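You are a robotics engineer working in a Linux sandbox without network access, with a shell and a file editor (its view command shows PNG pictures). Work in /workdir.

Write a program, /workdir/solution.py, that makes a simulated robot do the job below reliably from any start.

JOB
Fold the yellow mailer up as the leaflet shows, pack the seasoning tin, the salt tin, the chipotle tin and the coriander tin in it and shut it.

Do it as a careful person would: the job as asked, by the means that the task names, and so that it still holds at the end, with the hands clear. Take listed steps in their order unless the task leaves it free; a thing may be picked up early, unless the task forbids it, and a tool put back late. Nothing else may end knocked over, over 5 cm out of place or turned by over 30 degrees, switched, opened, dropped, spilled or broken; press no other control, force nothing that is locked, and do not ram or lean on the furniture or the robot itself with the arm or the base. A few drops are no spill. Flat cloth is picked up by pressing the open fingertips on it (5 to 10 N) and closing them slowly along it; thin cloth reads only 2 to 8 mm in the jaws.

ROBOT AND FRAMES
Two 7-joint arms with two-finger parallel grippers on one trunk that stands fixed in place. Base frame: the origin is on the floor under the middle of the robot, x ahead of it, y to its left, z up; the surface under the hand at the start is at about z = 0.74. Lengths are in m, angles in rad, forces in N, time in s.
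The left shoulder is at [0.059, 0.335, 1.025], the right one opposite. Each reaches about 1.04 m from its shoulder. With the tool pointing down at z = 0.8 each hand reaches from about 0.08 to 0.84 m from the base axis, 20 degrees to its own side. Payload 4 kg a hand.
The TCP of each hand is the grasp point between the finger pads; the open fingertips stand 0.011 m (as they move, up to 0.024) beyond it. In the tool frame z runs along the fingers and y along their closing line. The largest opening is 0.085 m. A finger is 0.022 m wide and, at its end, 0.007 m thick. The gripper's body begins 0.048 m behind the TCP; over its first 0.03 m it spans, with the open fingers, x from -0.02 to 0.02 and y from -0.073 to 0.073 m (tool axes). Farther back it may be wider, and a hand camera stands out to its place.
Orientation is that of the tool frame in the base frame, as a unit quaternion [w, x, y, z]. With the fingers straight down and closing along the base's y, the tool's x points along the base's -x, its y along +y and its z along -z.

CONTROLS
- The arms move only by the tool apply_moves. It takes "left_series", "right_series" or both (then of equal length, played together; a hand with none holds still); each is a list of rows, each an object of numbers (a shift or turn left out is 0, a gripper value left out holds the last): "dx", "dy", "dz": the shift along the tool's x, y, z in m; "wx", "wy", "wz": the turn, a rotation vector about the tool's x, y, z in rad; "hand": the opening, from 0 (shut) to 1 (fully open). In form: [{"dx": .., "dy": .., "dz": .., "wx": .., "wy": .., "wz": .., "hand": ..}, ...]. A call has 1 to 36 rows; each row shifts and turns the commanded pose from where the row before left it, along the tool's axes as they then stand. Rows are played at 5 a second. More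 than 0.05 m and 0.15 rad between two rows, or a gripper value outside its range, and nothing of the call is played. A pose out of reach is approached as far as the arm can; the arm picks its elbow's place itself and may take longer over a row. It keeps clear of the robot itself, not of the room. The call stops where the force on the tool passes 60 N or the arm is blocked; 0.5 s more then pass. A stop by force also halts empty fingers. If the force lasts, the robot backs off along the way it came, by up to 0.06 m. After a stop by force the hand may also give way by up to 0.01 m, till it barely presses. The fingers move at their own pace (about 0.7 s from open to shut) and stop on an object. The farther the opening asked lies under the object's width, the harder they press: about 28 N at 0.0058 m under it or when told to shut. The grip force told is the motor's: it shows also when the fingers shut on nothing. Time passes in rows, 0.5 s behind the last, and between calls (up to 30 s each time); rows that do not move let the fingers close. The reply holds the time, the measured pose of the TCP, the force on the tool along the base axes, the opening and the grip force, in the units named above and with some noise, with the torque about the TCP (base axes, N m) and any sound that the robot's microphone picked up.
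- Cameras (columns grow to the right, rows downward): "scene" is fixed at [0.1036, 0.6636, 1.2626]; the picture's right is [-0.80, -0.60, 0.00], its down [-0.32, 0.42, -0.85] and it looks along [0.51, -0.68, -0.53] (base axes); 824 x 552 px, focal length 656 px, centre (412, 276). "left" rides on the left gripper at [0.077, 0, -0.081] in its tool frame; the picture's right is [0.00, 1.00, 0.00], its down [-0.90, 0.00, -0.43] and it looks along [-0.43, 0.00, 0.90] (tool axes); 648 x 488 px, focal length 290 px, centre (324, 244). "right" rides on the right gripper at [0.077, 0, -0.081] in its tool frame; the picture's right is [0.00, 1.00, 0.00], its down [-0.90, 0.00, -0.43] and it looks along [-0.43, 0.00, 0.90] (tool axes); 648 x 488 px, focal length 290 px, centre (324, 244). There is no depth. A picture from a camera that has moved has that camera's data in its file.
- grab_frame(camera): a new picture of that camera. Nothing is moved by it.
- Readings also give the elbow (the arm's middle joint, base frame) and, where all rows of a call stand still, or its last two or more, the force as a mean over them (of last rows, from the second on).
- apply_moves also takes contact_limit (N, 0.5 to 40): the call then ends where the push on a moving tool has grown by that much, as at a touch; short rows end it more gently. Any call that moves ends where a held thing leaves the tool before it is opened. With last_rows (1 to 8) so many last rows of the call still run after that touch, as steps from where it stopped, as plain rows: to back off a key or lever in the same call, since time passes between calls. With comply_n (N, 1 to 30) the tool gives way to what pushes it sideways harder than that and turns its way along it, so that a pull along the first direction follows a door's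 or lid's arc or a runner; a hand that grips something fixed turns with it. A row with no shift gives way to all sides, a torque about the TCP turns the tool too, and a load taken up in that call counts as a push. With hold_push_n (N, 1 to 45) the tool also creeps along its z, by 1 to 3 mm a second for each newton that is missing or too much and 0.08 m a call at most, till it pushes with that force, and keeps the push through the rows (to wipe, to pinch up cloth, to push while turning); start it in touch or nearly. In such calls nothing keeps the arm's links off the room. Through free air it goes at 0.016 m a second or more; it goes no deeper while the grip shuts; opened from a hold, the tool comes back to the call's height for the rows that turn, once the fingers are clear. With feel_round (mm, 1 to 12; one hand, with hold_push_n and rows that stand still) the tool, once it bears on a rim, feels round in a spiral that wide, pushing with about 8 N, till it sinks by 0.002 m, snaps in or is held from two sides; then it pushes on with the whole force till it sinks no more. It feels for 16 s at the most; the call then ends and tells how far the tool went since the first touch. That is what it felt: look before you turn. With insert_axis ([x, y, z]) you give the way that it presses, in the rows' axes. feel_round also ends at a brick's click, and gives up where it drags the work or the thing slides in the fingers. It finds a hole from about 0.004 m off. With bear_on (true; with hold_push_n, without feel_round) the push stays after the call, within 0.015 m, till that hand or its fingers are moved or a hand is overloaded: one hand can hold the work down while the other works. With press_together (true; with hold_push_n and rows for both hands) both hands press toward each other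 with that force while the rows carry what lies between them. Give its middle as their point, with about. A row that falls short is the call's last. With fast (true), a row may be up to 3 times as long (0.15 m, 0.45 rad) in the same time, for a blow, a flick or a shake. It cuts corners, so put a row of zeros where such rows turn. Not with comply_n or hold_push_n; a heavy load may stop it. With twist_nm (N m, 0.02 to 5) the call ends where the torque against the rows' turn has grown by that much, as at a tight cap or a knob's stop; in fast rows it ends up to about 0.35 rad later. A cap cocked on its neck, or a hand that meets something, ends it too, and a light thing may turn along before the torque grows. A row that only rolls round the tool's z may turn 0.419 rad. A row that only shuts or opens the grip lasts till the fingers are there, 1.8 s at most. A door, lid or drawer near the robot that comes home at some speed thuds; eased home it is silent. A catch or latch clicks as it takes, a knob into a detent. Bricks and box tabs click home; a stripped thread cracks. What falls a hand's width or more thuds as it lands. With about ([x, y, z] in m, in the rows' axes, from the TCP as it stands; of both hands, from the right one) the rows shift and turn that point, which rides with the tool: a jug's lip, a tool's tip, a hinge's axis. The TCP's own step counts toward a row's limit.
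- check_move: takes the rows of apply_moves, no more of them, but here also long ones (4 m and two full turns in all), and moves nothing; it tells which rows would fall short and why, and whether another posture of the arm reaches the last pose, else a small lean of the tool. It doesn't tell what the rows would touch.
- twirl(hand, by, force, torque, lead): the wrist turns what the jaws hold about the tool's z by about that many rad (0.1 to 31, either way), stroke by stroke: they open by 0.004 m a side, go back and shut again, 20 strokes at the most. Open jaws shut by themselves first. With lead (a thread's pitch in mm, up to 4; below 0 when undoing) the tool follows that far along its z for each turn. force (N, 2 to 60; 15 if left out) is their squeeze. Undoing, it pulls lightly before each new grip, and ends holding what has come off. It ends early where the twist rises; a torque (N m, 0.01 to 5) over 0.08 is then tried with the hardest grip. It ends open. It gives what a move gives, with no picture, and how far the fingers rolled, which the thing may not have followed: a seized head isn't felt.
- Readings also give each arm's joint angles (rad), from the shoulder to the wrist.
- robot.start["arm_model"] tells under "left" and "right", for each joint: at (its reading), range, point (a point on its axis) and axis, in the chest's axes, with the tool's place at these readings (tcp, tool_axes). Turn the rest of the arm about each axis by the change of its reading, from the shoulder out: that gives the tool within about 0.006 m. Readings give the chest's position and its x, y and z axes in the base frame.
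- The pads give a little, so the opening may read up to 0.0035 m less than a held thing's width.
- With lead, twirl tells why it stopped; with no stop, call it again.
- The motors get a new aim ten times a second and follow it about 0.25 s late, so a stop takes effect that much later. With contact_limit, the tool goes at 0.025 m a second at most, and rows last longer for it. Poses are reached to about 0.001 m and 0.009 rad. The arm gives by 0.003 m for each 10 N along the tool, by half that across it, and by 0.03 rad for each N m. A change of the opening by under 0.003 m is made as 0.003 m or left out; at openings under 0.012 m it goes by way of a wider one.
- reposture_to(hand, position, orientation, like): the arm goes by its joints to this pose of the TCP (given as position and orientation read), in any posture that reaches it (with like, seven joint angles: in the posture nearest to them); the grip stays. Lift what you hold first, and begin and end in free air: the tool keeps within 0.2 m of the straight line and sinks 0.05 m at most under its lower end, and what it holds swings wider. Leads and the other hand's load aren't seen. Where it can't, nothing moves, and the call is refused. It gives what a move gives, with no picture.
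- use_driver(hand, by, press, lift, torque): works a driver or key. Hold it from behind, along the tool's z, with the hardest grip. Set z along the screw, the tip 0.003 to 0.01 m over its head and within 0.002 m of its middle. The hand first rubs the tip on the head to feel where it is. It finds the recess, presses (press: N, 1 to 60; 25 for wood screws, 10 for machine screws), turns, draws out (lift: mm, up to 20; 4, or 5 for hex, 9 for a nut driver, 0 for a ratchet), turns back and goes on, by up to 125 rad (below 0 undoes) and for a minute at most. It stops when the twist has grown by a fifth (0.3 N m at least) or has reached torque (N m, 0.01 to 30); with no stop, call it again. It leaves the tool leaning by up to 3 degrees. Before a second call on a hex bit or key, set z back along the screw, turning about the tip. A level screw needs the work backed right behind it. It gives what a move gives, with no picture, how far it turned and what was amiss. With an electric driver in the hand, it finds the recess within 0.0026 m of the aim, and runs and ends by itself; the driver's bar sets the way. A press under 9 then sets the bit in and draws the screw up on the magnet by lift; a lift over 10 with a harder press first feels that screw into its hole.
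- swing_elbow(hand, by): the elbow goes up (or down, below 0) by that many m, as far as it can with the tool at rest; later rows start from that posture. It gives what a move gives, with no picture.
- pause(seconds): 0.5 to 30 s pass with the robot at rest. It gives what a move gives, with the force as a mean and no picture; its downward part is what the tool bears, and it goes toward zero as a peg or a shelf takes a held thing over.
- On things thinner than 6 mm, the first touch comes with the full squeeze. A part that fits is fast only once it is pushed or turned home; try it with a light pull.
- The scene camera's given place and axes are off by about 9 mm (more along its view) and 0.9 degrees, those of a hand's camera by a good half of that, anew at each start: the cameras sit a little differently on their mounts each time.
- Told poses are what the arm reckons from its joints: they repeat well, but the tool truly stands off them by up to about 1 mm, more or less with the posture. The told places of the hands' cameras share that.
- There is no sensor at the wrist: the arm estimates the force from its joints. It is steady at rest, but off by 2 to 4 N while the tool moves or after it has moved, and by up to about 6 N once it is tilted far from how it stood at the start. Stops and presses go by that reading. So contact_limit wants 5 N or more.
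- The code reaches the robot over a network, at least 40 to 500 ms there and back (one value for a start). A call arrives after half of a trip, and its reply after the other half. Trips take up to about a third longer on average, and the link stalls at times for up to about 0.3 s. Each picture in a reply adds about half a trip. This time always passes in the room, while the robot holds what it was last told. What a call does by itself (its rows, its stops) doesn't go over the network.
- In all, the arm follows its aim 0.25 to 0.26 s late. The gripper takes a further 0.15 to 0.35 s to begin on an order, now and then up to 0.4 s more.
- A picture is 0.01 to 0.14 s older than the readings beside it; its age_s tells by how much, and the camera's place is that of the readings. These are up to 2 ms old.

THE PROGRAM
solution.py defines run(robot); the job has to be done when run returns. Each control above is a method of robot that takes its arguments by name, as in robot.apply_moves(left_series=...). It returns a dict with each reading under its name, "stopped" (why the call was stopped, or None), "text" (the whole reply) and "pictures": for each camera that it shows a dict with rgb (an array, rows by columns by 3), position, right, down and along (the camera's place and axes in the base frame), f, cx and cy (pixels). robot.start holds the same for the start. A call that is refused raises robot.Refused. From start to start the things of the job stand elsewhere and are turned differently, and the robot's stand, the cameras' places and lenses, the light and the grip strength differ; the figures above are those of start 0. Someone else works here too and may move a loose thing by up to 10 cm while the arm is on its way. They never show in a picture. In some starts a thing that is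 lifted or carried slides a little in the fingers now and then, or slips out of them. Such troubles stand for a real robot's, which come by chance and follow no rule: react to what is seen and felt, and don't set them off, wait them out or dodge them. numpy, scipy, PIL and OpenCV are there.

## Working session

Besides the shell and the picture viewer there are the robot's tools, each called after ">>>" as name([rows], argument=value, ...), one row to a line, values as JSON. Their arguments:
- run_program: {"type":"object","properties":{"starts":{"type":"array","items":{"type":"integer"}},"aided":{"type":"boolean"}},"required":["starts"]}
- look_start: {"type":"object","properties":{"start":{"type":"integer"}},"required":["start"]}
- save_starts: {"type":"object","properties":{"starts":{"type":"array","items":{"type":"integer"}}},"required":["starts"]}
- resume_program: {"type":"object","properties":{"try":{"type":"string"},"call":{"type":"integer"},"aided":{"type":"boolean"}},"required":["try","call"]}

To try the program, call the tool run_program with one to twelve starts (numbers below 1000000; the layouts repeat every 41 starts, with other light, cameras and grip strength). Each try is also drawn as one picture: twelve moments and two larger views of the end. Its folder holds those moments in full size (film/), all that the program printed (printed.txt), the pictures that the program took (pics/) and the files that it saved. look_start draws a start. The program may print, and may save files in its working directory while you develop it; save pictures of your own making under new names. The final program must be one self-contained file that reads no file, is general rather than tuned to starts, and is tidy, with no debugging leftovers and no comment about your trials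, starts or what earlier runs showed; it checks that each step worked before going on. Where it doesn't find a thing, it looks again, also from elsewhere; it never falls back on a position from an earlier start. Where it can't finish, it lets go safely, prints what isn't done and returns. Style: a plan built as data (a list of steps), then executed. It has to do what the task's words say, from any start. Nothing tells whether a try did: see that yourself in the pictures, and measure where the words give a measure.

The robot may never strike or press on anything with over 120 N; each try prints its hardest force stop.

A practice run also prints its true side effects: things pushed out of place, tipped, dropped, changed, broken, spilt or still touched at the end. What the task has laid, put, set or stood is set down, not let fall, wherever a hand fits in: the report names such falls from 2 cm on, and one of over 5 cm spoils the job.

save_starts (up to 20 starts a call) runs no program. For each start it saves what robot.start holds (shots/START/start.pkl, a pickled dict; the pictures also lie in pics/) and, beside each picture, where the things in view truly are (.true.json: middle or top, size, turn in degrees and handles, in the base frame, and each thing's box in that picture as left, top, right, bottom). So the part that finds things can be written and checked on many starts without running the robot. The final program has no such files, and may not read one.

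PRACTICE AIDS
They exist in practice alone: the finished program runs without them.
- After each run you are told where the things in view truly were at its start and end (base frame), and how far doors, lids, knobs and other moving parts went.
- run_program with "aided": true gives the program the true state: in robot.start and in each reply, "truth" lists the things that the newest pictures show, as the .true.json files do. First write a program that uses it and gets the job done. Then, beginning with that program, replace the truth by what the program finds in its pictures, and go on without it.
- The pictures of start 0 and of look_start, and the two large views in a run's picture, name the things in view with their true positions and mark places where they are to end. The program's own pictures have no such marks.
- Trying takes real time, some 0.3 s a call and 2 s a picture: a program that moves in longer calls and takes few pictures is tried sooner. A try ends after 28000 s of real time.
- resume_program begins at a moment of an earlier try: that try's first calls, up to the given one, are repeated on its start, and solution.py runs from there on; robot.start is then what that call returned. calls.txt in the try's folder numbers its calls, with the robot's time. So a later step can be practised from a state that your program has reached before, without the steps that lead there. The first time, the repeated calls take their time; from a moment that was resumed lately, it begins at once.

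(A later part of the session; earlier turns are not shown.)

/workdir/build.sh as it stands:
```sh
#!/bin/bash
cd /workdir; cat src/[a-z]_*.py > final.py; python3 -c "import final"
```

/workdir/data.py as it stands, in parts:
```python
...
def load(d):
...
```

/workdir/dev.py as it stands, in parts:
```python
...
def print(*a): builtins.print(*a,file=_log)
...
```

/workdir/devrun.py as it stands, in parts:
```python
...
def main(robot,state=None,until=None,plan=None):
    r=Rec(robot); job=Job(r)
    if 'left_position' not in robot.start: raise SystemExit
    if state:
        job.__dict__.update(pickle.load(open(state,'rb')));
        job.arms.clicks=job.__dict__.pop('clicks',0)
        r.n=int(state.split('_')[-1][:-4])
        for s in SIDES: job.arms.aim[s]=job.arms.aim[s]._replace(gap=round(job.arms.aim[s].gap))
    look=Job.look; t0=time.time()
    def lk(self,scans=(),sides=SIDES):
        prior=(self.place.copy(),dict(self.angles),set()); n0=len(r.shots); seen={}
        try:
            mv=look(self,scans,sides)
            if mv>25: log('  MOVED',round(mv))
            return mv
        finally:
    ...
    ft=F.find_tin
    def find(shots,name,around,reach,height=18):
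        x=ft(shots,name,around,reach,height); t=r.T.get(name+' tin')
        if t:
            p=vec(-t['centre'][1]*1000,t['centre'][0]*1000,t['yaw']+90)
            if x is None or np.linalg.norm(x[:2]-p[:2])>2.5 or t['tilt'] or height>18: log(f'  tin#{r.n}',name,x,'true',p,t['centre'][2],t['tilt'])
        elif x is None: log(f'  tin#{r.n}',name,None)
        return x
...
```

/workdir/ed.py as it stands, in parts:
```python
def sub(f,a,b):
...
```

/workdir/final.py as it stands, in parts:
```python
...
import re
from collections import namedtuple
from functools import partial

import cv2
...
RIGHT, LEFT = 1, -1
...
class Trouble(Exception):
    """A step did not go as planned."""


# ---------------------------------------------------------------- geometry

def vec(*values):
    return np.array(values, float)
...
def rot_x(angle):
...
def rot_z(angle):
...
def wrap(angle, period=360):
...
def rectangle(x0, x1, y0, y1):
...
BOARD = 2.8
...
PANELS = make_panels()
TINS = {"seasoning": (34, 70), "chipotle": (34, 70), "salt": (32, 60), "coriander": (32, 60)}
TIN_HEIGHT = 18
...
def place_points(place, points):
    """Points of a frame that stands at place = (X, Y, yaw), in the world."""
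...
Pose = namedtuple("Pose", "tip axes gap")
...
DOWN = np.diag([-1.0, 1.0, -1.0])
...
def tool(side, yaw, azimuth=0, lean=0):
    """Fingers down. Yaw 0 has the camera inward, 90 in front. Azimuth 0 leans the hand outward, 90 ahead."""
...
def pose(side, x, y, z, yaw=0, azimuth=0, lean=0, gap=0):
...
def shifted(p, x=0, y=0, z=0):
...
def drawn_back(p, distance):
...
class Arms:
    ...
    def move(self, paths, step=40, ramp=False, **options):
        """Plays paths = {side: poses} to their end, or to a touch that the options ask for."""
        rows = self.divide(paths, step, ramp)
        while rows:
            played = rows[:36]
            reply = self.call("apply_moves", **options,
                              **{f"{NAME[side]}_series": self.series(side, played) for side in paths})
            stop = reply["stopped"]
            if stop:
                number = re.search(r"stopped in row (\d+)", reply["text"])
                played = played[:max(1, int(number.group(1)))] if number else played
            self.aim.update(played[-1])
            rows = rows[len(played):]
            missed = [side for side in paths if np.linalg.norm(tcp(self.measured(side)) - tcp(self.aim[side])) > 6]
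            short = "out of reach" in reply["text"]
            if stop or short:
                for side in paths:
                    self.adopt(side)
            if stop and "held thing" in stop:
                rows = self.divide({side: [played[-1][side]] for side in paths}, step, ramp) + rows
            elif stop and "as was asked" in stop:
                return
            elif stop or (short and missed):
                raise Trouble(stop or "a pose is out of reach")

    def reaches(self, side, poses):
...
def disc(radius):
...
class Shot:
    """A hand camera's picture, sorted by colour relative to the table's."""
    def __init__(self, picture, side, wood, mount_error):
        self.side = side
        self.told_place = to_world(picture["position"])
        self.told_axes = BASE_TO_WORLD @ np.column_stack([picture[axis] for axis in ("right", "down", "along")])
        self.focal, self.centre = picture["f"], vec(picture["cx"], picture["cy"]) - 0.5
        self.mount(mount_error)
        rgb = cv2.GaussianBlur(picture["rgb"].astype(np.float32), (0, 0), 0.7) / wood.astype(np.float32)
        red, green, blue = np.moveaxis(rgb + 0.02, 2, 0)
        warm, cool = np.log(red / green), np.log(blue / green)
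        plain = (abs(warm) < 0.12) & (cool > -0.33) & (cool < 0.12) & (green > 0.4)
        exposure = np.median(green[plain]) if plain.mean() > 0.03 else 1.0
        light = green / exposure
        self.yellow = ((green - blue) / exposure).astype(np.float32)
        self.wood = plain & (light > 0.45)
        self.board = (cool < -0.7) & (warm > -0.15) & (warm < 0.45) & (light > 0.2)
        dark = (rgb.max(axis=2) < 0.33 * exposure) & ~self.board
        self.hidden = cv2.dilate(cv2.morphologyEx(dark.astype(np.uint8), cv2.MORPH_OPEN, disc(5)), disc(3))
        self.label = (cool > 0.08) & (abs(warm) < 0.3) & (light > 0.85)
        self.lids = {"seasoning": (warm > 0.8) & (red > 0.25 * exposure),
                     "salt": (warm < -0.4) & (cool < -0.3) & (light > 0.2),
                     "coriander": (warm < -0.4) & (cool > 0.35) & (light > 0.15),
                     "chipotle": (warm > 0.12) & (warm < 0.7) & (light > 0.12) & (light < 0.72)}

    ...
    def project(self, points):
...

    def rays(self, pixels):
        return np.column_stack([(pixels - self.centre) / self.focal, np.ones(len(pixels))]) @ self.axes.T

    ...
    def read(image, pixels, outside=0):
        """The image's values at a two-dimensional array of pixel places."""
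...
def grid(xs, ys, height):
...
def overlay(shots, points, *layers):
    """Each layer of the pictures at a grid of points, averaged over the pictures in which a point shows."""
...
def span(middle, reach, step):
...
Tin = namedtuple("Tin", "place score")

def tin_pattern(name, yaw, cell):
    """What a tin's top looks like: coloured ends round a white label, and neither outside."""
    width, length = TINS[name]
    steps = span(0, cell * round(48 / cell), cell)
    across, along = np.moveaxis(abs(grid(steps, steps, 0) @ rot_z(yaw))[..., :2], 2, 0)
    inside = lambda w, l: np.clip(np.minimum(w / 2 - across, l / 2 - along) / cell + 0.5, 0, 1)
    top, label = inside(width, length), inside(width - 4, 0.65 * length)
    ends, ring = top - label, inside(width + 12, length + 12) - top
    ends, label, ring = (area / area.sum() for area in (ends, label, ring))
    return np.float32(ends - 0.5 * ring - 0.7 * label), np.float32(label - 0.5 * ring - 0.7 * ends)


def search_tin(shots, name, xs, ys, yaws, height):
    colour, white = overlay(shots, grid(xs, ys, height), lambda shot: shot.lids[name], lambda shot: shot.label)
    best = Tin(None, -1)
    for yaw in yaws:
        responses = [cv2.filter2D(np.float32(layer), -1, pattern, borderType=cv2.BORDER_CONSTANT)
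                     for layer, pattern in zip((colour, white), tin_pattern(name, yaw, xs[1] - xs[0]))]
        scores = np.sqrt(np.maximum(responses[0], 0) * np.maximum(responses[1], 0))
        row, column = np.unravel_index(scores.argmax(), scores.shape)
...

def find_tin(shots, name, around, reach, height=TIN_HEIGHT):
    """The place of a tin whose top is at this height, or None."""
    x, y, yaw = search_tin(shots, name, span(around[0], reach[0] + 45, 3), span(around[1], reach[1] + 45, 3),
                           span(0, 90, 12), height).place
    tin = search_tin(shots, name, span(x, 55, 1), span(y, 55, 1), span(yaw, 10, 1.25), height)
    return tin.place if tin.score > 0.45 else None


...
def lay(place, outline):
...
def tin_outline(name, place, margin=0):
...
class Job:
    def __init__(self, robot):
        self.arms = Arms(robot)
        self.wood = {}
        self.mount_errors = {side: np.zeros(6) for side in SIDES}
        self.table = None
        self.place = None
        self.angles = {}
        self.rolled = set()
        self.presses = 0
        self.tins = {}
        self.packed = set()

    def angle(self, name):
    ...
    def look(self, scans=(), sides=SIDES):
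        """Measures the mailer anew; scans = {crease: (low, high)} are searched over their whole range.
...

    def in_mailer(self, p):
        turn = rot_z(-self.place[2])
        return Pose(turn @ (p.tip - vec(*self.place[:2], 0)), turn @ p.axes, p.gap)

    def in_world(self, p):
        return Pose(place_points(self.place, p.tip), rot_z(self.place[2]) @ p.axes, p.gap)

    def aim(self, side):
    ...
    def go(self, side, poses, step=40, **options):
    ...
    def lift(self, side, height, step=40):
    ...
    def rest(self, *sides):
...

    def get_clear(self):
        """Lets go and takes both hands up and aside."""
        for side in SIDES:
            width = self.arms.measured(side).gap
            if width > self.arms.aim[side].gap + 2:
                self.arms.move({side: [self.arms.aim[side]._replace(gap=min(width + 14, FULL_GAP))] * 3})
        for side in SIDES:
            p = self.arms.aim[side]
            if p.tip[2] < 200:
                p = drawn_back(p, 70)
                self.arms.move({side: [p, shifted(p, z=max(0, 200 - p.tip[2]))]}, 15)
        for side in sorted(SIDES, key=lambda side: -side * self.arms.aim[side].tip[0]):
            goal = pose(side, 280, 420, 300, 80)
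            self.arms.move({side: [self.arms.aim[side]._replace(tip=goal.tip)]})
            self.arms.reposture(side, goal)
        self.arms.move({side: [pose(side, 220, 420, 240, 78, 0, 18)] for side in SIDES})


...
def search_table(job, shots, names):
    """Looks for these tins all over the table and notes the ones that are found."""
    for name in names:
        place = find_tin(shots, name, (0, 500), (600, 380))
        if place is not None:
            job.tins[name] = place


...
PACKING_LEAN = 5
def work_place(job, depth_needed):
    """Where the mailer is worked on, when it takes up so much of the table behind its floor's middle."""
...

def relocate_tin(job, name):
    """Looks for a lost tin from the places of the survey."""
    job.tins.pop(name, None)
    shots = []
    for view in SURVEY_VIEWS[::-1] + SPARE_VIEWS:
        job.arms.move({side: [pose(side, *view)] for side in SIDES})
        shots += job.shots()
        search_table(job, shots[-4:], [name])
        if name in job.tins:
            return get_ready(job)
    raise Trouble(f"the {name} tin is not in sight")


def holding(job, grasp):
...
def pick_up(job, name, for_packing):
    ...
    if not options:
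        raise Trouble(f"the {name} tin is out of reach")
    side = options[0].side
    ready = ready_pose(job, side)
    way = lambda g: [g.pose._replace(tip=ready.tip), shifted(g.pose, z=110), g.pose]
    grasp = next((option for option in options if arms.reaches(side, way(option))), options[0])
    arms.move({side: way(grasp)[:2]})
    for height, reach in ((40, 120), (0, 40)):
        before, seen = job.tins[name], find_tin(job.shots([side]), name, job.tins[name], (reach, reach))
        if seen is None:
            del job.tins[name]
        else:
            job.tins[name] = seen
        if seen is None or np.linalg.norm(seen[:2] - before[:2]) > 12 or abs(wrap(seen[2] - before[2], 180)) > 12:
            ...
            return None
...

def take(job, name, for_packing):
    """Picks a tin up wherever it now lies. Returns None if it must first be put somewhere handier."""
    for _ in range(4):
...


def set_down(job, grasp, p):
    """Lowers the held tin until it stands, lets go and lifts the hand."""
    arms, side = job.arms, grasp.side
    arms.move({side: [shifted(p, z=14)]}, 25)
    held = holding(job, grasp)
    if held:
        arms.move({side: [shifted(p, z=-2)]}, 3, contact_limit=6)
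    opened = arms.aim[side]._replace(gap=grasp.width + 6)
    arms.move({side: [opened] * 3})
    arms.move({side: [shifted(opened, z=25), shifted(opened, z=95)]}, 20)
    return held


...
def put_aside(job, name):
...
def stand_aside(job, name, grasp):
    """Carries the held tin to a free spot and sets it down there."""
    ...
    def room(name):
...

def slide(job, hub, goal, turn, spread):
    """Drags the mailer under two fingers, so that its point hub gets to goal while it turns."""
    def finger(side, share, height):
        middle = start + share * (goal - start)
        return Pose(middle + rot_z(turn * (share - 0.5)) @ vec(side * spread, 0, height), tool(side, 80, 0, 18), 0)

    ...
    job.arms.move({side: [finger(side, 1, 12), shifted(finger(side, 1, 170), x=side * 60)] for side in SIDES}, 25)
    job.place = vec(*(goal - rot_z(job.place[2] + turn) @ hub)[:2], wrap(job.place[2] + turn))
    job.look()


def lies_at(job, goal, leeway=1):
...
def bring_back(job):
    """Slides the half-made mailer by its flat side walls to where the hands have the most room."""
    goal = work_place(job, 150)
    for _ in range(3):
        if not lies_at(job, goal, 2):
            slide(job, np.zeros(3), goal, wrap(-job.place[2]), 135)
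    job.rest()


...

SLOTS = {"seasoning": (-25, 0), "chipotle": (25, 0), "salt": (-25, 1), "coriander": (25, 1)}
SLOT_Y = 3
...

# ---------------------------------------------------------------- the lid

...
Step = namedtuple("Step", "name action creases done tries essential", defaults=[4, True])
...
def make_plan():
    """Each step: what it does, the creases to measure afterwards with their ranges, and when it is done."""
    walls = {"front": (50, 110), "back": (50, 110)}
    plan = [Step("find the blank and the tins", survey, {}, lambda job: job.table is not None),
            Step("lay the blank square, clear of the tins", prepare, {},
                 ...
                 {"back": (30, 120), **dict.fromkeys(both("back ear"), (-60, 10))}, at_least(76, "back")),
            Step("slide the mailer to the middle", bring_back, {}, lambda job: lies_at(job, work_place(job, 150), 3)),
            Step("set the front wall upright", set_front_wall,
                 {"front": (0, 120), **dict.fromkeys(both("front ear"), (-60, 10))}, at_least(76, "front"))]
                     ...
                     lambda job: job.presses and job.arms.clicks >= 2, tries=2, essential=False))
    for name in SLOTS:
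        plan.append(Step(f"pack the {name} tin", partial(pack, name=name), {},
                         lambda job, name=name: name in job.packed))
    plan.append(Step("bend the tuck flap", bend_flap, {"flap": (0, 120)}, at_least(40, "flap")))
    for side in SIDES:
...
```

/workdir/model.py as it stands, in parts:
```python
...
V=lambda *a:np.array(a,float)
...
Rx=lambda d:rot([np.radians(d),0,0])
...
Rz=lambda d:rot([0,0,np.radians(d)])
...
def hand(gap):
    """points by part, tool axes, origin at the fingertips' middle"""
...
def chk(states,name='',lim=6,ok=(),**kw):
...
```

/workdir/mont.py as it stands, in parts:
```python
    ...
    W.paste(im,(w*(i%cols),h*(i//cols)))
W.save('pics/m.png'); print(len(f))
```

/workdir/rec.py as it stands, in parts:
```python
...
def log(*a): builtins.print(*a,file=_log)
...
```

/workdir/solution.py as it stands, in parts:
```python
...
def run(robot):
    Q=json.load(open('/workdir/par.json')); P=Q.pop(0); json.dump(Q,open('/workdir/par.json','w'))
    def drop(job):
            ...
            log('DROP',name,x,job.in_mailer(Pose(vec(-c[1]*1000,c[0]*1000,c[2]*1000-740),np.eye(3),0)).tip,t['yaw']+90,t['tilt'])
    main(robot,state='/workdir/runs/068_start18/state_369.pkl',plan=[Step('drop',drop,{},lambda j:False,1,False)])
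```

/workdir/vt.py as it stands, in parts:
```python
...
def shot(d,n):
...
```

```bash
cd /workdir && cat ed.py && cp final.py final_v3.py
python3 - <<'E'
from ed import sub
sub('src/a_geo.py','TINS = {"seasoning": (34, 70), "chipotle": (34, 70), "salt": (32, 60), "coriander": (32, 60)}','TINS = {"seasoning": (34, 70), "salt": (32, 60), "chipotle": (34, 70), "coriander": (32, 60)}')
sub('src/a_geo.py','''    """A step did not go as planned."""
''','''    """A step did not go as planned."""


class OutOfReach(Trouble):
    """An arm came short of a pose, without meeting anything."""
''')
sub('src/a_geo.py','from collections import namedtuple\n','from collections import namedtuple\nfrom contextlib import suppress\n')
sub('src/b_arms.py','''            elif stop or (short and missed):
                raise Trouble(stop or "a pose is out of reach")
''','''            elif stop:
                raise Trouble(stop)
            elif short and missed:
                raise OutOfReach("a pose is out of reach")
''')
sub('src/c_eyes.py','''        self.label = (cool > 0.08) & (abs(warm) < 0.3) & (light > 0.85)
''','''        self.metal = (cool > 0.08) & (abs(warm) < 0.3) & (light > 0.35)
        self.label = self.metal & (light > 0.85)
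''')
sub('src/c_eyes.py','''def tin_pattern(name, yaw, cell):
    """What a tin's top looks like: coloured ends round a white label, and neither outside."""
''','''def tin_pattern(name, yaw, cell, overturned):
    """What a tin looks like from above: coloured ends round a white label, or bare metal if it is overturned."""
''')
sub('src/c_eyes.py','''    return np.float32(ends - 0.5 * ring - 0.7 * label), np.float32(label - 0.5 * ring - 0.7 * ends)


def search_tin(shots, name, xs, ys, yaws, height):
    colour, white = overlay(shots, grid(xs, ys, height), lambda shot: shot.lids[name], lambda shot: shot.label)
    best = Tin(None, -1)
    for yaw in yaws:
        responses = [cv2.filter2D(np.float32(layer), -1, pattern, borderType=cv2.BORDER_CONSTANT)
                     for layer, pattern in zip((colour, white), tin_pattern(name, yaw, xs[1] - xs[0]))]
''','''    if overturned:
        return ends - 1.5 * ring, label - 1.5 * ring
    return ends - 0.5 * ring - 0.7 * label, label - 0.5 * ring - 0.7 * ends


def search_tin(shots, name, xs, ys, yaws, height, overturned):
    looks = [lambda shot: shot.metal] * 2 if overturned else [lambda shot: shot.lids[name], lambda shot: shot.label]
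    layers, best = overlay(shots, grid(xs, ys, height), *looks), Tin(None, -1)
    for yaw in yaws:
        responses = [cv2.filter2D(np.float32(layer), -1, np.float32(pattern), borderType=cv2.BORDER_CONSTANT)
                     for layer, pattern in zip(layers, tin_pattern(name, yaw, xs[1] - xs[0], overturned))]
''')
sub('src/c_eyes.py','''def find_tin(shots, name, around, reach, height=TIN_HEIGHT):
    """The place of a tin whose top is at this height, or None."""
    x, y, yaw = search_tin(shots, name, span(around[0], reach[0] + 45, 3), span(around[1], reach[1] + 45, 3),
                           span(0, 90, 12), height).place
    tin = search_tin(shots, name, span(x, 55, 1), span(y, 55, 1), span(yaw, 10, 1.25), height)
    return tin.place if tin.score > 0.45 else None
''','''def find_tin(shots, name, around, reach, height=TIN_HEIGHT, overturned=False):
    """The place of a tin whose upper face is at this height, or None."""
    x, y, yaw = search_tin(shots, name, span(around[0], reach[0] + 45, 3), span(around[1], reach[1] + 45, 3),
                           span(0, 90, 12), height, overturned).place
    tin = search_tin(shots, name, span(x, 55, 1), span(y, 55, 1), span(yaw, 10, 1.25), height, overturned)
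    return tin.place if tin.score > 0.45 else None
''')
E
./build.sh; cat > /tmp/t.py <<'E'
import sys; sys.path.insert(0,'/workdir')
import pickle,data,glob
from final import *
np.set_printoptions(precision=1,suppress=True)
J=pickle.load(open('runs/068_start18/state_369.pkl','rb'))
def sc(shots,name,around,reach,ov):
    x,y,yaw=search_tin(shots,name,span(around[0],reach[0]+45,3),span(around[1],reach[1]+45,3),span(0,90,12),18,ov).place
    return search_tin(shots,name,span(x,55,1),span(y,55,1),span(yaw,10,1.25),18,ov)
rows=[]
for d in ('069','070','071'):
    S={s['n']:s for s in data.load('runs/%s_start18'%d)}
    sh={n:Shot(s['pic'],s['side'],J['wood'][s['side']],J['mount_errors'][s['side']]) for n,s in S.items()}
    t=S[385]['truth'].get('salt tin'); print(d,t and (-t['centre'][1]*1000,t['centre'][0]*1000,t['yaw']+90,t['tilt']))
    for ns in ((385,),(384,385),(381,),(384,)):
        print('  ',ns,sc([sh[n] for n in ns],'salt',(0,500),(600,380),True))
    rows.append(np.hstack([np.dstack([sh[n].metal*255,sh[n].label*255,(~sh[n].board)*140]).astype(np.uint8) for n in (381,384,385)]))
cv2.imwrite('pics/m.png',cv2.resize(np.vstack(rows),None,fx=.6,fy=.6,interpolation=cv2.INTER_AREA)[...,::-1])
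E
python3 /tmp/t.py
```

```text
def sub(f,a,b):
    f='/workdir/'+f; s=open(f).read(); assert s.count(a)==1,(f,a,s.count(a)); open(f,'w').write(s.replace(a,b))
069 (-130.0, 482.0, 10.0, 180)
   (385,) Tin(place=array([-36. , 474. ,   3.5]), score=np.float32(0.5979023))
   (384, 385) Tin(place=array([ 15. , 477. ,   2.2]), score=np.float32(0.51167333))
   (381,) Tin(place=array([-130. ,  482. ,    9.8]), score=np.float32(0.72124416))
   (384,) Tin(place=array([-41. , 474. ,   2.2]), score=np.float32(0.58431727))
070 (-69.0, 467.0, 184.0, 88)
   (385,) Tin(place=array([-32., 474.,   1.]), score=np.float32(0.5637129))
   (384, 385) Tin(place=array([ 14. , 477. ,   2.2]), score=np.float32(0.5282253))
   (381,) Tin(place=array([-38. , 473. ,   2.8]), score=np.float32(0.60571027))
   (384,) Tin(place=array([-41., 459.,   1.]), score=np.float32(0.5992236))
071 (-74.0, 468.0, 2.0, 180)
   (385,) Tin(place=array([-37. , 474. ,   2.2]), score=np.float32(0.6052773))
   (384, 385) Tin(place=array([369. , 460. , -91.2]), score=np.float32(0.48936528))
   (381,) Tin(place=array([-40. , 474. ,   2.2]), score=np.float32(0.61065847))
   (384,) Tin(place=array([-42. , 474. ,   3.5]), score=np.float32(0.61246896))
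```

View /workdir/pics/m.png

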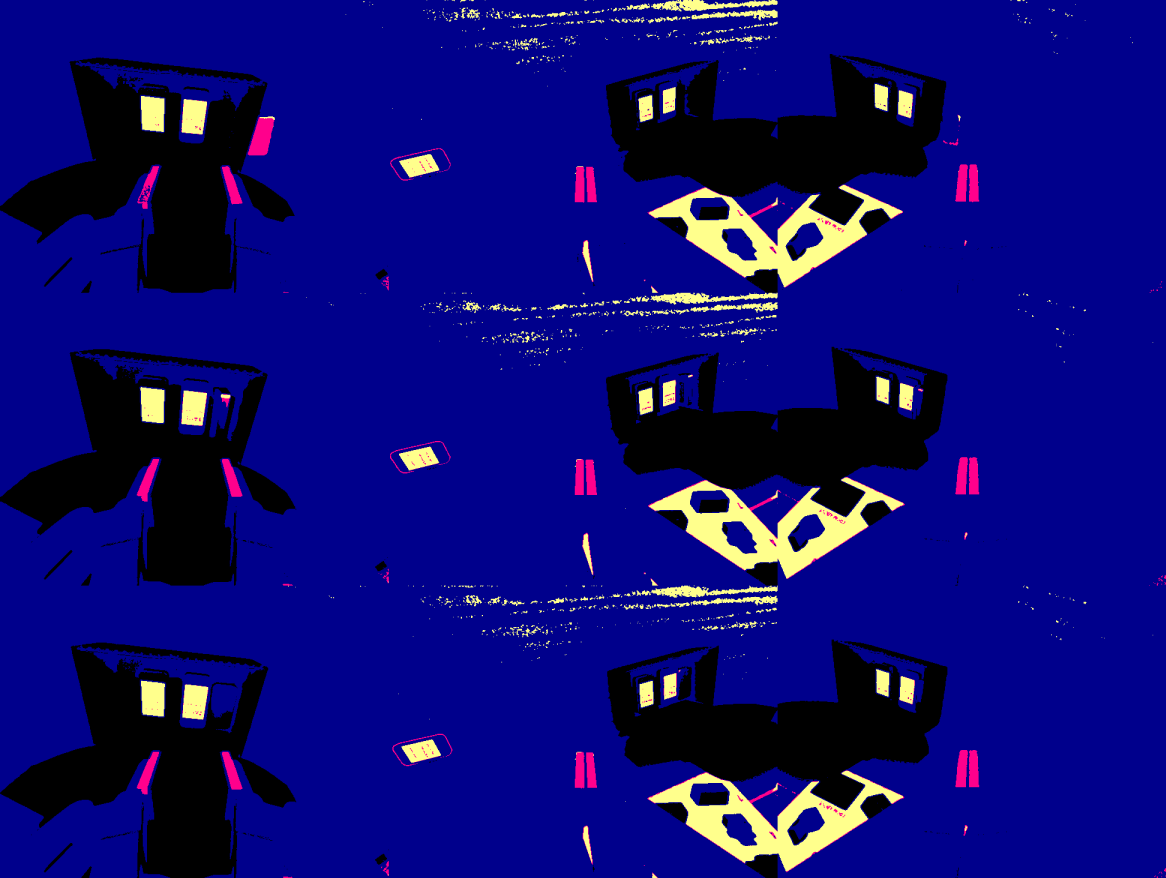

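```bash
cd /workdir && cat > /tmp/t.py <<'E'
import sys; sys.path.insert(0,'/workdir')
import pickle,data,glob
from final import *
J=pickle.load(open('runs/068_start18/state_369.pkl','rb'))
cols=[]
for d,n,c in (('069',381,(-120,480)),('069',385,(-120,480)),('070',381,(-50,470)),('071',381,(-50,470)),('071',384,(-50,470))):
    s={s['n']:s for s in data.load('runs/%s_start18'%d)}[n]
    sh=Shot(s['pic'],s['side'],J['wood'][s['side']],J['mount_errors'][s['side']])
    px=sh.project(grid(span(c[0],55,.4),span(c[1],55,.4)[::-1],20))
    rgb=sh.read(s['pic']['rgb'],px); r,g,b=np.moveaxis(cv2.GaussianBlur(rgb,(0,0),1.5)/J['wood'][s['side']]+.02,2,0)
    f=lambda v,a,b:cv2.applyColorMap(np.uint8(np.clip((v-a)/(b-a),0,1)*255),cv2.COLORMAP_TURBO)[...,::-1]
    cols.append(np.vstack([np.uint8(rgb),f(np.log(b/g),-2,.5),f(np.log(r/g),-.3,.4)]))
cv2.imwrite('pics/m.png',np.hstack(cols)[...,::-1])
E
python3 /tmp/t.py
```

```text
(no output)
```

View /workdir/pics/m.png

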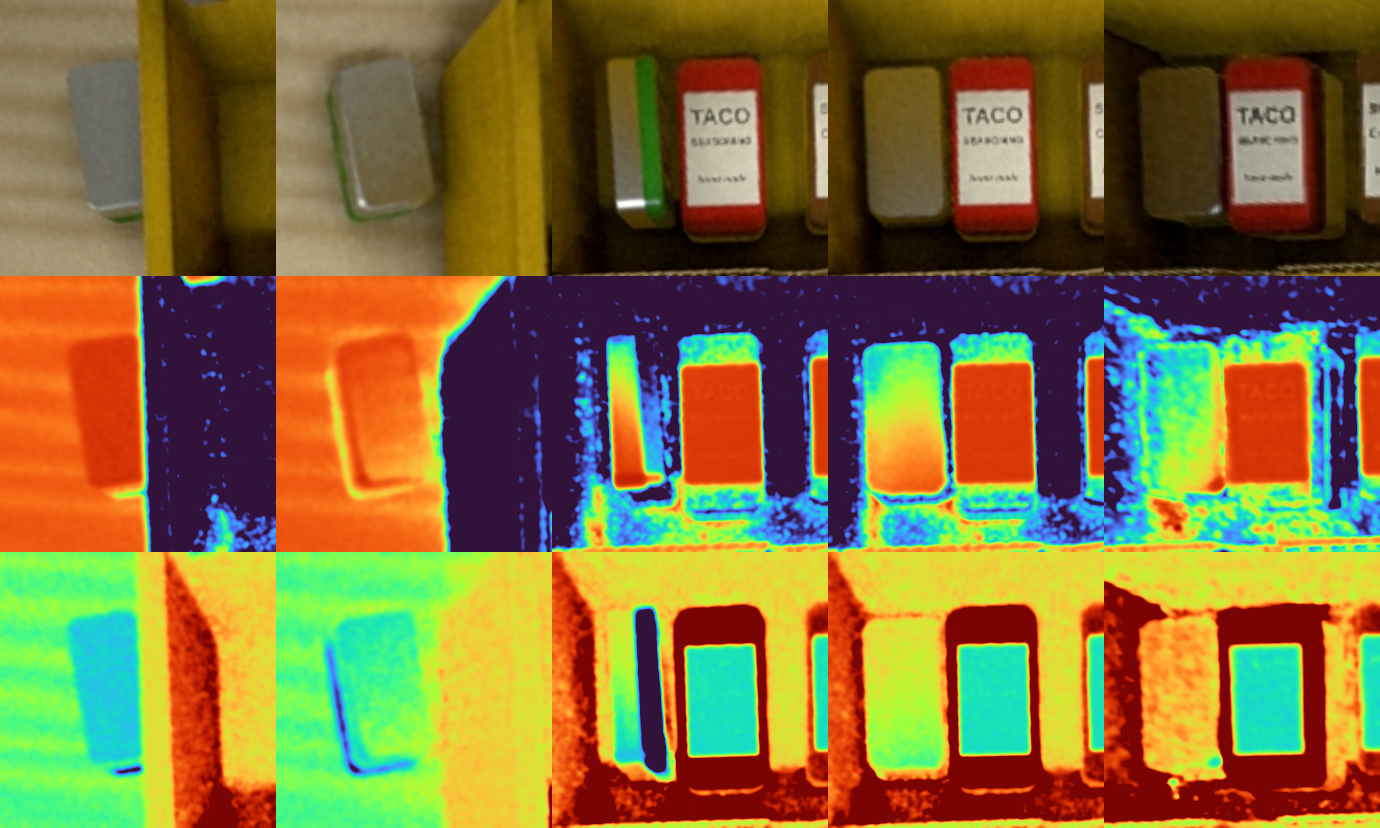

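```bash
cd /workdir && python3 - <<'E'
from ed import sub
sub('src/c_eyes.py','''        self.label = self.metal & (light > 0.85)
''','''        self.label = self.metal & (light > 0.85)
        self.goods = ((cool > -1.3) | (warm < -0.3)) & (rgb.max(axis=2) > 0.3 * exposure)
''')
sub('src/c_eyes.py','''    def rays(self, pixels):''','''    def hide(self, outline, height):
        """Leaves out what a known thing with this outline on the table covers."""
        corners = vec(*[(x, y, z) for x, y in outline for z in (0, height)])
        if ((corners - self.place) @ self.axes[:, 2]).min() > 20:
            cv2.fillConvexPoly(self.hidden, cv2.convexHull(np.int32(self.project(corners))), 1)

    def rays(self, pixels):''')

sub('src/d_job.py','''        self.packed = set()
''','''        self.dropped = set()
        self.packed = {}
''')
sub('src/d_job.py','''    def in_mailer(self, p):''','''    def find_tin(self, shots, name, around, reach):
        """The place of a tin on the table, or None. One that has been dropped may lie overturned."""
        place = find_tin(shots, name, around, reach)
        if place is not None or name not in self.dropped:
            return place
        for shot in shots:
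            if self.rolled:
                shot.hide(lay(self.place, BOX), BOX_HEIGHT)
            for other in self.tins.keys() - {name}:
                shot.hide(tin_outline(other, self.tins[other]), TIN_HEIGHT)
        return find_tin(shots, name, around, reach, overturned=True)

    def in_mailer(self, p):''')
sub('src/d_job.py','''                p = drawn_back(p, 70)
                self.arms.move({side: [p, shifted(p, z=max(0, 200 - p.tip[2]))]}, 15)
''','''                with suppress(OutOfReach):
                    self.arms.move({side: [drawn_back(p, 70)]}, 15)
                p = self.arms.aim[side]
                with suppress(OutOfReach):
                    self.arms.move({side: [shifted(p, z=max(0, 200 - p.tip[2]))]}, 15)
''')
sub('src/d_job.py','''            self.arms.move({side: [self.arms.aim[side]._replace(tip=goal.tip)]})
''','''            with suppress(OutOfReach):
                self.arms.move({side: [self.arms.aim[side]._replace(tip=goal.tip)]})
''')
sub('src/d_job.py','''    def get_clear(self):''','''    def drag_tin(self, side, axes, start, goal):
        """Presses the shut fingertips on a tin and slides it. Returns the height at which they met it."""
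        above = Pose(vec(*start, BOX_HEIGHT), axes, 0)
        self.go(side, [drawn_back(above, 100)])
        self.go(side, [above], 20)
        self.go(side, [Pose(vec(*start, 8), axes, 0)], 4, contact_limit=6)
        height = self.aim(side).tip[2]
        self.go(side, [Pose(vec(*point, height - 1.5), axes, 0) for point in (start, goal, goal)], 6)
        self.lift(side, 130 - height, 20)
        self.rest(side)
        return height

    def get_clear(self):''')
sub('src/a_geo.py','''TINS = {''','''BOX, BOX_HEIGHT = rectangle(-90, 90, -53, 53), 59
TINS = {''')

sub('src/e_prepare.py','''        place = find_tin(shots, name, (0, 500), (600, 380))''','''        place = job.find_tin(shots, name, (0, 500), (600, 380))''')
sub('src/e_prepare.py','''    job.tins.pop(name, None)
    shots = []''','''    shots = []''')
sub('src/e_prepare.py','''find_tin(job.shots([side]), name, job.tins[name], (reach, reach))''','''job.find_tin(job.shots([side]), name, job.tins[name], (reach, reach))''')
sub('src/e_prepare.py','''def take(job, name, for_packing):''','''def free_from_box(job, name):
    """Slides a tin that lies too close to the box for a grip away from it."""
    x, y, _ = job.in_mailer(Pose(vec(*job.tins[name][:2], 0), DOWN, 0)).tip
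    if abs(x) < 185 and abs(y) < 110:
        side = RIGHT if x > 0 else LEFT
        job.rest()
        job.drag_tin(side, tool(side, 85, -25, 42), (x, y), (side * 215, y))
        job.tins[name][:2] = place_points(job.place, vec(side * 215, y, 0))[:2]


def take(job, name, for_packing):''')
sub('src/e_prepare.py','''            relocate_tin(job, name)
        if for_packing''','''            relocate_tin(job, name)
        if job.rolled:
            free_from_box(job, name)
        if for_packing''')
sub('src/e_prepare.py','''def set_down(job, grasp, p):
    """Lowers the held tin until it stands, lets go and lifts the hand."""
    arms, side = job.arms, grasp.side
    arms.move({side: [shifted(p, z=14)]}, 25)
    held = holding(job, grasp)
    if held:
        arms.move({side: [shifted(p, z=-2)]}, 3, contact_limit=6)
    opened = arms.aim[side]._replace(gap=grasp.width + 6)
    arms.move({side: [opened] * 3})
    arms.move({side: [shifted(opened, z=25), shifted(opened, z=95)]}, 20)
    return held
''','''def set_down(job, name, grasp, p):
    """Lowers the tin until it stands, if it is still held, then lets go and lifts the hand."""
    arms, side = job.arms, grasp.side
    del job.tins[name]
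    if holding(job, grasp):
        arms.move({side: [shifted(p, z=14)]}, 25)
    if holding(job, grasp):
        arms.move({side: [shifted(p, z=-2)]}, 3, contact_limit=6)
    else:
        job.dropped.add(name)
    opened = arms.aim[side]._replace(gap=grasp.width + 6)
    arms.move({side: [opened] * 3})
    arms.move({side: [shifted(opened, z=p.tip[2] + 100 - opened.tip[2])]}, 20)
''')
sub('src/e_prepare.py','''    set_down(job, grasp, p)
    del job.tins[name]
    seen = find_tin(job.shots([side]), name, goal, (60, 60))''','''    set_down(job, name, grasp, p)
    seen = job.find_tin(job.shots([side]), name, goal, (60, 60))''')
sub('src/e_prepare.py','''def slide(job, hub, goal, turn, spread):
    """Drags the mailer under two fingers, so that its point hub gets to goal while it turns."""
    def finger(side, share, height):
        middle = start + share * (goal - start)
''','''def slide(job, hub, goal, turn, spread):
    """Drags the mailer under two fingers at the height of its point hub, which gets to goal while it turns."""
    def finger(side, share, height):
        middle = start + share * vec(*(goal - start)[:2], 0)
''')
sub('src/e_prepare.py','''    job.place = vec(*(goal - rot_z(job.place[2] + turn) @ hub)[:2], wrap(job.place[2] + turn))''','''    job.place = vec(*(goal - rot_z(job.place[2] + turn) @ hub)[:2], wrap(job.place[2] + turn))''')
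sub('src/e_prepare.py','''    """Slides the half-made mailer by its flat side walls to where the hands have the most room."""
    goal = work_place(job, 150)
    for _ in range(3):
        if not lies_at(job, goal, 2):
            slide(job, np.zeros(3), goal, wrap(-job.place[2]), 135)
''','''    """Slides the mailer by its side walls, flat or rolled, to where the hands have the most room."""
    goal = work_place(job, 150)
    hub, spread, most = (vec(0, -15, BOX_HEIGHT - 2), 85, 20) if job.rolled else (np.zeros(3), 135, 60)
    for _ in range(3):
        if not lies_at(job, goal, 2):
            slide(job, hub, goal + hub, np.clip(wrap(-job.place[2]), -most, most), spread)
''')
s=open('src/f_fold.py').read()
a=s.index('SLOTS = {'); b=s.index('# ---------------------------------------------------------------- the lid')
s=s[:a]+'''SLOT = vec(25, 3)
LANE = vec(49, 3)


def stack(job, column):
    """The tins that lie on each other in the right or the left half of the box."""
    return [name for name, at in job.packed.items() if 0 < column * at[0] < LANE[0]]


def seen_in_box(job, shot, name, height):
    place = find_tin([shot], name, job.place, (50, 20), height)
    return None if place is None else job.local(place)


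def seek_in_box(job, shot, name):
    """Where a dropped tin lies in the box, whichever way up, or None."""
    at = seen_in_box(job, shot, name, BOARD + 1.5 * TIN_HEIGHT)
    if at is not None:
        return at if abs(at[0]) < 80 else None
    for other, at in job.packed.items():
        shot.hide(lay(job.place, tin_outline(other, (*at, 0), 3)), BOARD + 2 * TIN_HEIGHT)
    points = grid(span(0, 78, 1), span(0, 45, 1), BOARD + TIN_HEIGHT)
    goods, = overlay([shot], place_points(job.place, points), lambda shot: shot.goods)
    goods = cv2.morphologyEx(np.uint8(goods > 0.5), cv2.MORPH_OPEN, disc(5))
    return points[goods > 0].mean(axis=0)[:2] if goods.sum() > 300 else None


def view_from_above(job, side):
    """A picture of the inside of the box and of the table along one of its sides."""
    p = Pose(vec(side * 60, 0, 135), rot_x(PACKING_LEAN) @ tool(side, 85), 0)
    job.go(side, [job.aim(side)._replace(tip=vec(*job.aim(side).tip[:2], 135)), p])
    shots = job.shots([side])
    job.rest(side)
    return shots[0]


def retrieve(job, name, side):
    """Looks for a tin that has missed its slot. In the box, it is slid out of the way of the lid's wings."""
    job.dropped.add(name)
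    goal = None
    for _ in range(3):
        job.look(sides=[-side])
        shot = view_from_above(job, side)
        at = seek_in_box(job, shot, name)
        if at is None:
            return search_table(job, [shot], [name])
        column = RIGHT if at[0] > 0 else LEFT
        if goal is None:
            goal = (column, 1) * (LANE if stack(job, column) and abs(at[0]) > 52 else SLOT)
        if column * (at[0] - goal[0]) < 4 and np.linalg.norm(at - goal) < 10:
            break
        job.drag_tin(-column, tool(-column, 85, -35, 22), at, goal)
    job.packed[name] = goal


def pack(job, name):
    grasp = take(job, name, True)
    if grasp is None:
        put_aside(job, name)
        grasp = take(job, name, True)
        if grasp is None:
            raise Trouble(f"the {name} tin can't be taken by its sides")
    side, column = grasp.side, min(LEFT, RIGHT, key=lambda column: len(stack(job, column)))
    goal, floor = (column, 1) * SLOT, BOARD + len(stack(job, column)) * TIN_HEIGHT
    slot = Pose(vec(goal[0], goal[1] - PACKING_LEAN / 6, floor + grasp.pose.tip[2]),
                rot_x(PACKING_LEAN) @ tool(side, 90), grasp.pose.gap)
    beside = Pose(vec(side * 200, 0, 40), rot_x(PACKING_LEAN) @ tool(side, 80), slot.gap)
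    try:
        job.go(side, [beside], 30)
        job.look(sides=[-side])
        if holding(job, grasp):
            job.go(side, [shifted(beside, z=50), slot._replace(tip=vec(*slot.tip[:2], 90))], 25)
        set_down(job, name, grasp, job.in_world(slot))
    except Trouble:
        if holding(job, grasp):
            job.tins[name] = vec(*grasp.pose.tip[:2], 0)
            if abs(job.aim(side).tip[0]) < 150:
                job.go(side, [job.aim(side)._replace(tip=vec(*job.aim(side).tip[:2], 90)), shifted(beside, z=50)], 25)
                job.go(side, [beside], 25)
            stand_aside(job, name, grasp)
        raise
    at = seen_in_box(job, job.shots([side])[0], name, floor + TIN_HEIGHT)
    if at is not None and np.linalg.norm(at - goal) < 10:
        job.packed[name] = goal
        job.go(side, [job.aim(side)._replace(tip=vec(side * 160, -10, 140))])
        job.rest(side)
    else:
        retrieve(job, name, side)


'''+s[b:]
open('src/f_fold.py','w').write(s)
sub('src/d_job.py','''    def in_world(self, p):''','''    def local(self, place):
        return (rot_z(-self.place[2]) @ vec(*(place - self.place)[:2], 0))[:2]

    def in_world(self, p):''')
sub('src/e_prepare.py','''    x, y, _ = job.in_mailer(Pose(vec(*job.tins[name][:2], 0), DOWN, 0)).tip
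''','''    x, y = job.local(job.tins[name])
''')
sub('src/g_plan.py','''    for name in SLOTS:
        plan.append(Step(f"pack the {name} tin", partial(pack, name=name), {},
                         lambda job, name=name: name in job.packed))
''','''    for name in TINS:
        plan.append(Step(f"pack the {name} tin", partial(pack, name=name), {},
                         lambda job, name=name: name in job.packed, tries=6))
    plan.append(centring._replace(essential=False))
''')
sub('src/g_plan.py','''            Step("slide the mailer to the middle", bring_back, {}, lambda job: lies_at(job, work_place(job, 150), 3)),
''','''            centring,
''')
sub('src/g_plan.py','''    plan = [Step("find''','''    centring = Step("slide the mailer to the middle", bring_back, {}, lambda job: lies_at(job, work_place(job, 150), 3))
    plan = [Step("find''')
E
./build.sh; for d in runs/068_start*; do python3 - <<E
import pickle,glob,sys
from final import *
fs=sorted(glob.glob('$d/state_*.pkl'),key=lambda f:int(f.split('_')[-1][:-4]))
for f in fs:
    J=pickle.load(open(f,'rb'))
    if len(J['packed'])==4 or f==fs[-1]:
        class j: table=J['table']
        print('$d',f.split('_')[-1],(J['place']-work_place(j,150)).round(1)); break
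E
done; sed -n 80,120p model.py
```

```text
runs/068_start18 516.pkl [79.7  3.7 19.7]
runs/068_start19 396.pkl [-11.9  -0.7   2.8]
runs/068_start21 412.pkl [-1.6 -6.1  1.3]
runs/068_start22 410.pkl [-13.2   2.6  -0.8]
runs/068_start25 440.pkl [-14.3  -0.3  -0.7]
runs/068_start26 411.pkl [-21.4   6.9   0.6]
runs/068_start29 408.pkl [-16.5   0.7  -1. ]
runs/068_start41 394.pkl [-11.4   0.5   3.3]
runs/068_start42 416.pkl [-14.   -1.8   2.2]
runs/068_start46 452.pkl [-12.3   1.    3.5]
runs/068_start49 459.pkl [-13.5   2.8  -0.3]
runs/068_start54 425.pkl [-9.4  0.4  3.2]
                if m.any():
                    d=np.hypot(polydist(Q[m,:2],PAN[pn][3]),np.maximum(dz[m]-1.4,0)).min()
                    if d<lim: out[f'{n}.{k}/{pn}']=d
        w=p-R[:,2]*(310+tipz(g)); d=np.linalg.norm(w-V(335*s,59-cx,285))
        if d>720 or d<260: out[f'{n}.reach']=-d
    if len(W)==2:
        for k,P in W[1].items():
            tr=cKDTree(P)
            for j,Q in W[-1].items():
                d=tr.query(Q,distance_upper_bound=lim+12)[0].min()
                if d<lim+12: out[f'R.{k}/L.{j}']=d
    return out
def sweep(states,name='',**kw):
    W={}
    for i,(ang,hands) in enumerate(states):
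        for k,d in clear(ang,hands,**kw).items():
            if k not in W or d<W[k][0]: W[k]=(d,i)
    print(name,' '.join(f'{k}={d:.0f}@{i}' for k,(d,i) in W.items()))
def tool(s,yaw,az=0,lean=0):
    """right hand as given, left hand mirrored. yaw 0: camera inward; 90: camera to the front; az 0: leans to its own side, 90: to the lid"""
    if s<0: yaw,az=180-yaw,180-az
    return Rz(az)@Ry(lean)@Rz(yaw-az)@D
def pose(s,x,y,z,yaw=0,az=0,lean=0,gap=0): return (V(s*x,y,z),tool(s,yaw,az,lean),gap)
def touch(ang,panel,x,y,R,gap=0,off=0,face=-1):
    """pose whose shut fingertip touches the panel's outer (face=-1) or inner face at blank point x,y"""
    Rp,tp=frames(ang)[panel]; n=face*Rp[:,2]; l=R.T@n
    sup=9*abs(l[0])+4.5*abs(l[1])+2*np.hypot(l[0],l[1])
    return (Rp@V(x,y,1.4)+tp+n*(1.4+sup+off),R,gap)
def chk(states,name='',lim=6,ok=(),**kw):
    W={}
    for i,(ang,hands) in enumerate(states):
        for k,d in clear(ang,hands,lim=lim,**kw).items():
            if any(o in k for o in ok) or k[2:] in('tip/floor','fing/floor','fing/table'): continue
            if k not in W or d<W[k][0]: W[k]=(d,i)
    print(name,' '.join(f'{k}={d:.0f}@{i}' for k,(d,i) in W.items()))
```

```bash
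cd /workdir && ./build.sh && grep -n "def retrieve\|def drag_tin\|def free_from_box\|def local\|centring" final.py && cat > /tmp/t.py <<'E'
import sys; sys.path.insert(0,'/workdir')
from model import *
A={'front':90,'back':88}
for n in 'RL': A.update({'outer'+n:90,'top'+n:83,'inner'+n:97,'fear'+n:90,'bear'+n:90})
def back(p,d): return (p[0]-d*p[1][:,2],p[1],p[2])
for x,y in ((106,0),(110,25),(110,-25),(130,35),(180,0),(215,0)):
    p=pose(1,x,y,59,85,-25,42)
    chk([(A,{1:back(p,d)}) for d in (100,50,0)]+[(A,{1:pose(1,x,y,z,85,-25,42)}) for z in (40,22,130)],f'out {x},{y}')
for x,y,z in ((-62,5,23),(-62,18,23),(-62,-12,23),(-49,3,23),(-25,3,23),(-10,17,23),(-10,-15,23),(-25,20,41)):
    p=pose(1,x,y,59,85,-35,22)
    chk([(A,{1:back(p,d)}) for d in (100,50,0)]+[(A,{1:pose(1,x,y,zz,85,-35,22)}) for zz in (z,130)],f'in {x},{y}')
chk([(A,{1:(V(x,0,135),Rx(5)@tool(1,85),g)}) for x in (200,120,60,25,-25) for g in (0,40)],'view')
for t in (0,10,-10):
    chk([(A,{s:(Rz(t)@V(s*85,-15,0)+V(0,0,z),Rz(t)@tool(s,80,0,18),0) for s in (1,-1)}) for z in (69,120,167)],f'slide {t}')
E
python3 /tmp/t.py
```

```text
771:    def local(self, place):
821:    def drag_tin(self, side, axes, start, goal):
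1010:def free_from_box(job, name):
1456:def retrieve(job, name, side):
1644:    centring = Step("slide the mailer to the middle", bring_back, {}, lambda job: lies_at(job, work_place(job, 150), 3))
1651:            centring,
1667:    plan.append(centring._replace(essential=False))
out 106,0 
out 110,25 
out 110,-25 
out 130,35 
out 180,0 
out 215,0 
in -62,5 
in -62,18 R.box/lid=5@3
in -62,-12 
in -49,3 
in -25,3 
in -10,17 R.box/lid=6@3
in -10,-15 
in -25,20 R.box/lid=4@3 R.box/flap=4@2
view 
slide 0 
slide 10 L.tip/topL=6@0
slide -10 R.tip/topR=6@0
```

```bash
cd /workdir && for d in 068_start18 068_start22 068_start46; do python3 - <<E
import pickle,glob
from final import *
for f in sorted(glob.glob('runs/$d/state_*.pkl'),key=lambda f:int(f.split('_')[-1][:-4])):
    J=pickle.load(open(f,'rb'))
    if J['presses'] and not J['packed']: print(f,{k:v.round().tolist() for k,v in J['tins'].items()})
E
done
python3 - <<'E'
from ed import sub
sub('devrun.py','''    def find(shots,name,around,reach,height=18):
        x=ft(shots,name,around,reach,height); t=r.T.get(name+' tin')''','''    def find(shots,name,around,reach,height=18,overturned=False):
        x=ft(shots,name,around,reach,height,overturned); t=r.T.get(name+' tin')
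        pickle.dump(r.shots,open('shots.pkl','wb'))
        if overturned: name+=' OV' ''')
sub('devrun.py','''        job.arms.clicks=job.__dict__.pop('clicks',0)
''','''        job.arms.clicks=job.__dict__.pop('clicks',0)
        if isinstance(job.packed,set): job.packed={n:vec(25 if n in('chipotle','coriander') else -25,3) for n in job.packed}
''')
E
cat > stub_drop.py <<'E'
import sys; sys.path.insert(0,'/workdir')
import devrun, json, os
from devrun import *
import final as F
def run(robot):
    Q=json.load(open('/workdir/par.json')); P=Q.pop(0); json.dump(Q,open('/workdir/par.json','w'))
    state=P.pop('state'); until=P.pop('until',None); cur={}
    def where(job,name):
        t=job.arms.robot.T.get(name+' tin'); c=t['centre']
        return name,job.local(vec(-c[1]*1000,c[0]*1000,0)).round(),'z',round(c[2]*1000-740),'yaw',round(wrap(t['yaw']+90-job.place[2],180)),'tilt',t['tilt']
    go=Job.go
    def go2(job,side,poses,step=40,**kw):
        name=cur.get('name')
        if len(poses)==2 and poses[1].tip[2]==90 and abs(poses[0].tip[0])==200 and P.get(name):
            x=P[name].pop(0); b,e=poses; w=TINS[name][0]
            go(job,side,[b],30); end=side*e.tip[0]
            xs=np.arange(200,end-1,-25.); xs=xs+(x-xs[abs(xs-x).argmin()])
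            go(job,side,[Pose(vec(side*max(u,end),2,90),b.axes,b.gap if u>x else w+5) for u in xs]+[e._replace(gap=w+5)]*2,26)
            go(job,side,[e]*3); log('DROP',name,x,'hand',side); return
        return go(job,side,poses,step,**kw)
    Job.go=go2
    pk=F.pack
    def pack2(job,name):
        cur['name']=name
        try: pk(job,name)
        finally: log('  after pack',*where(job,name),'packed',job.packed.get(name))
    F.pack=pack2
    sk=F.seek_in_box
    def sk2(job,shot,name):
        a=sk(job,shot,name); log('  seek',a,'true',*where(job,name)); return a
    F.seek_in_box=sk2
    dg=Job.drag_tin
    def dg2(job,side,axes,start,goal):
        h=dg(job,side,axes,start,goal); log('  drag',side,vec(*start),vec(*goal),h); return h
    Job.drag_tin=dg2
    plan=make_plan(); plan=plan[[s.name for s in plan].index('pack the seasoning tin'):]
    job=main(robot,state='/workdir/runs/'+state,plan=plan,until=until)
    for n in TINS: log('END',*where(job,n))
E
cp stub_drop.py solution.py
```

```text
runs/068_start18/state_326.pkl {'chipotle': [474.0, 468.0, -20.0], 'coriander': [379.0, 462.0, -91.0], 'seasoning': [-330.0, 465.0, 23.0], 'salt': [-390.0, 386.0, -73.0]}
runs/068_start22/state_330.pkl {'seasoning': [-294.0, 468.0, -14.0], 'coriander': [379.0, 716.0, 10.0], 'chipotle': [356.0, 485.0, -56.0], 'salt': [-388.0, 442.0, 78.0]}
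runs/068_start46/state_366.pkl {'seasoning': [-383.0, 563.0, -62.0], 'salt': [-295.0, 655.0, 11.0], 'chipotle': [331.0, 466.0, -24.0], 'coriander': [419.0, 419.0, -11.0]}
```

```bash
cd /workdir && echo '[{"state":"068_start22/state_330.pkl","seasoning":[135],"salt":[62],"chipotle":[115],"coriander":[75]}]' > par.json
```

```text
(no output)
```

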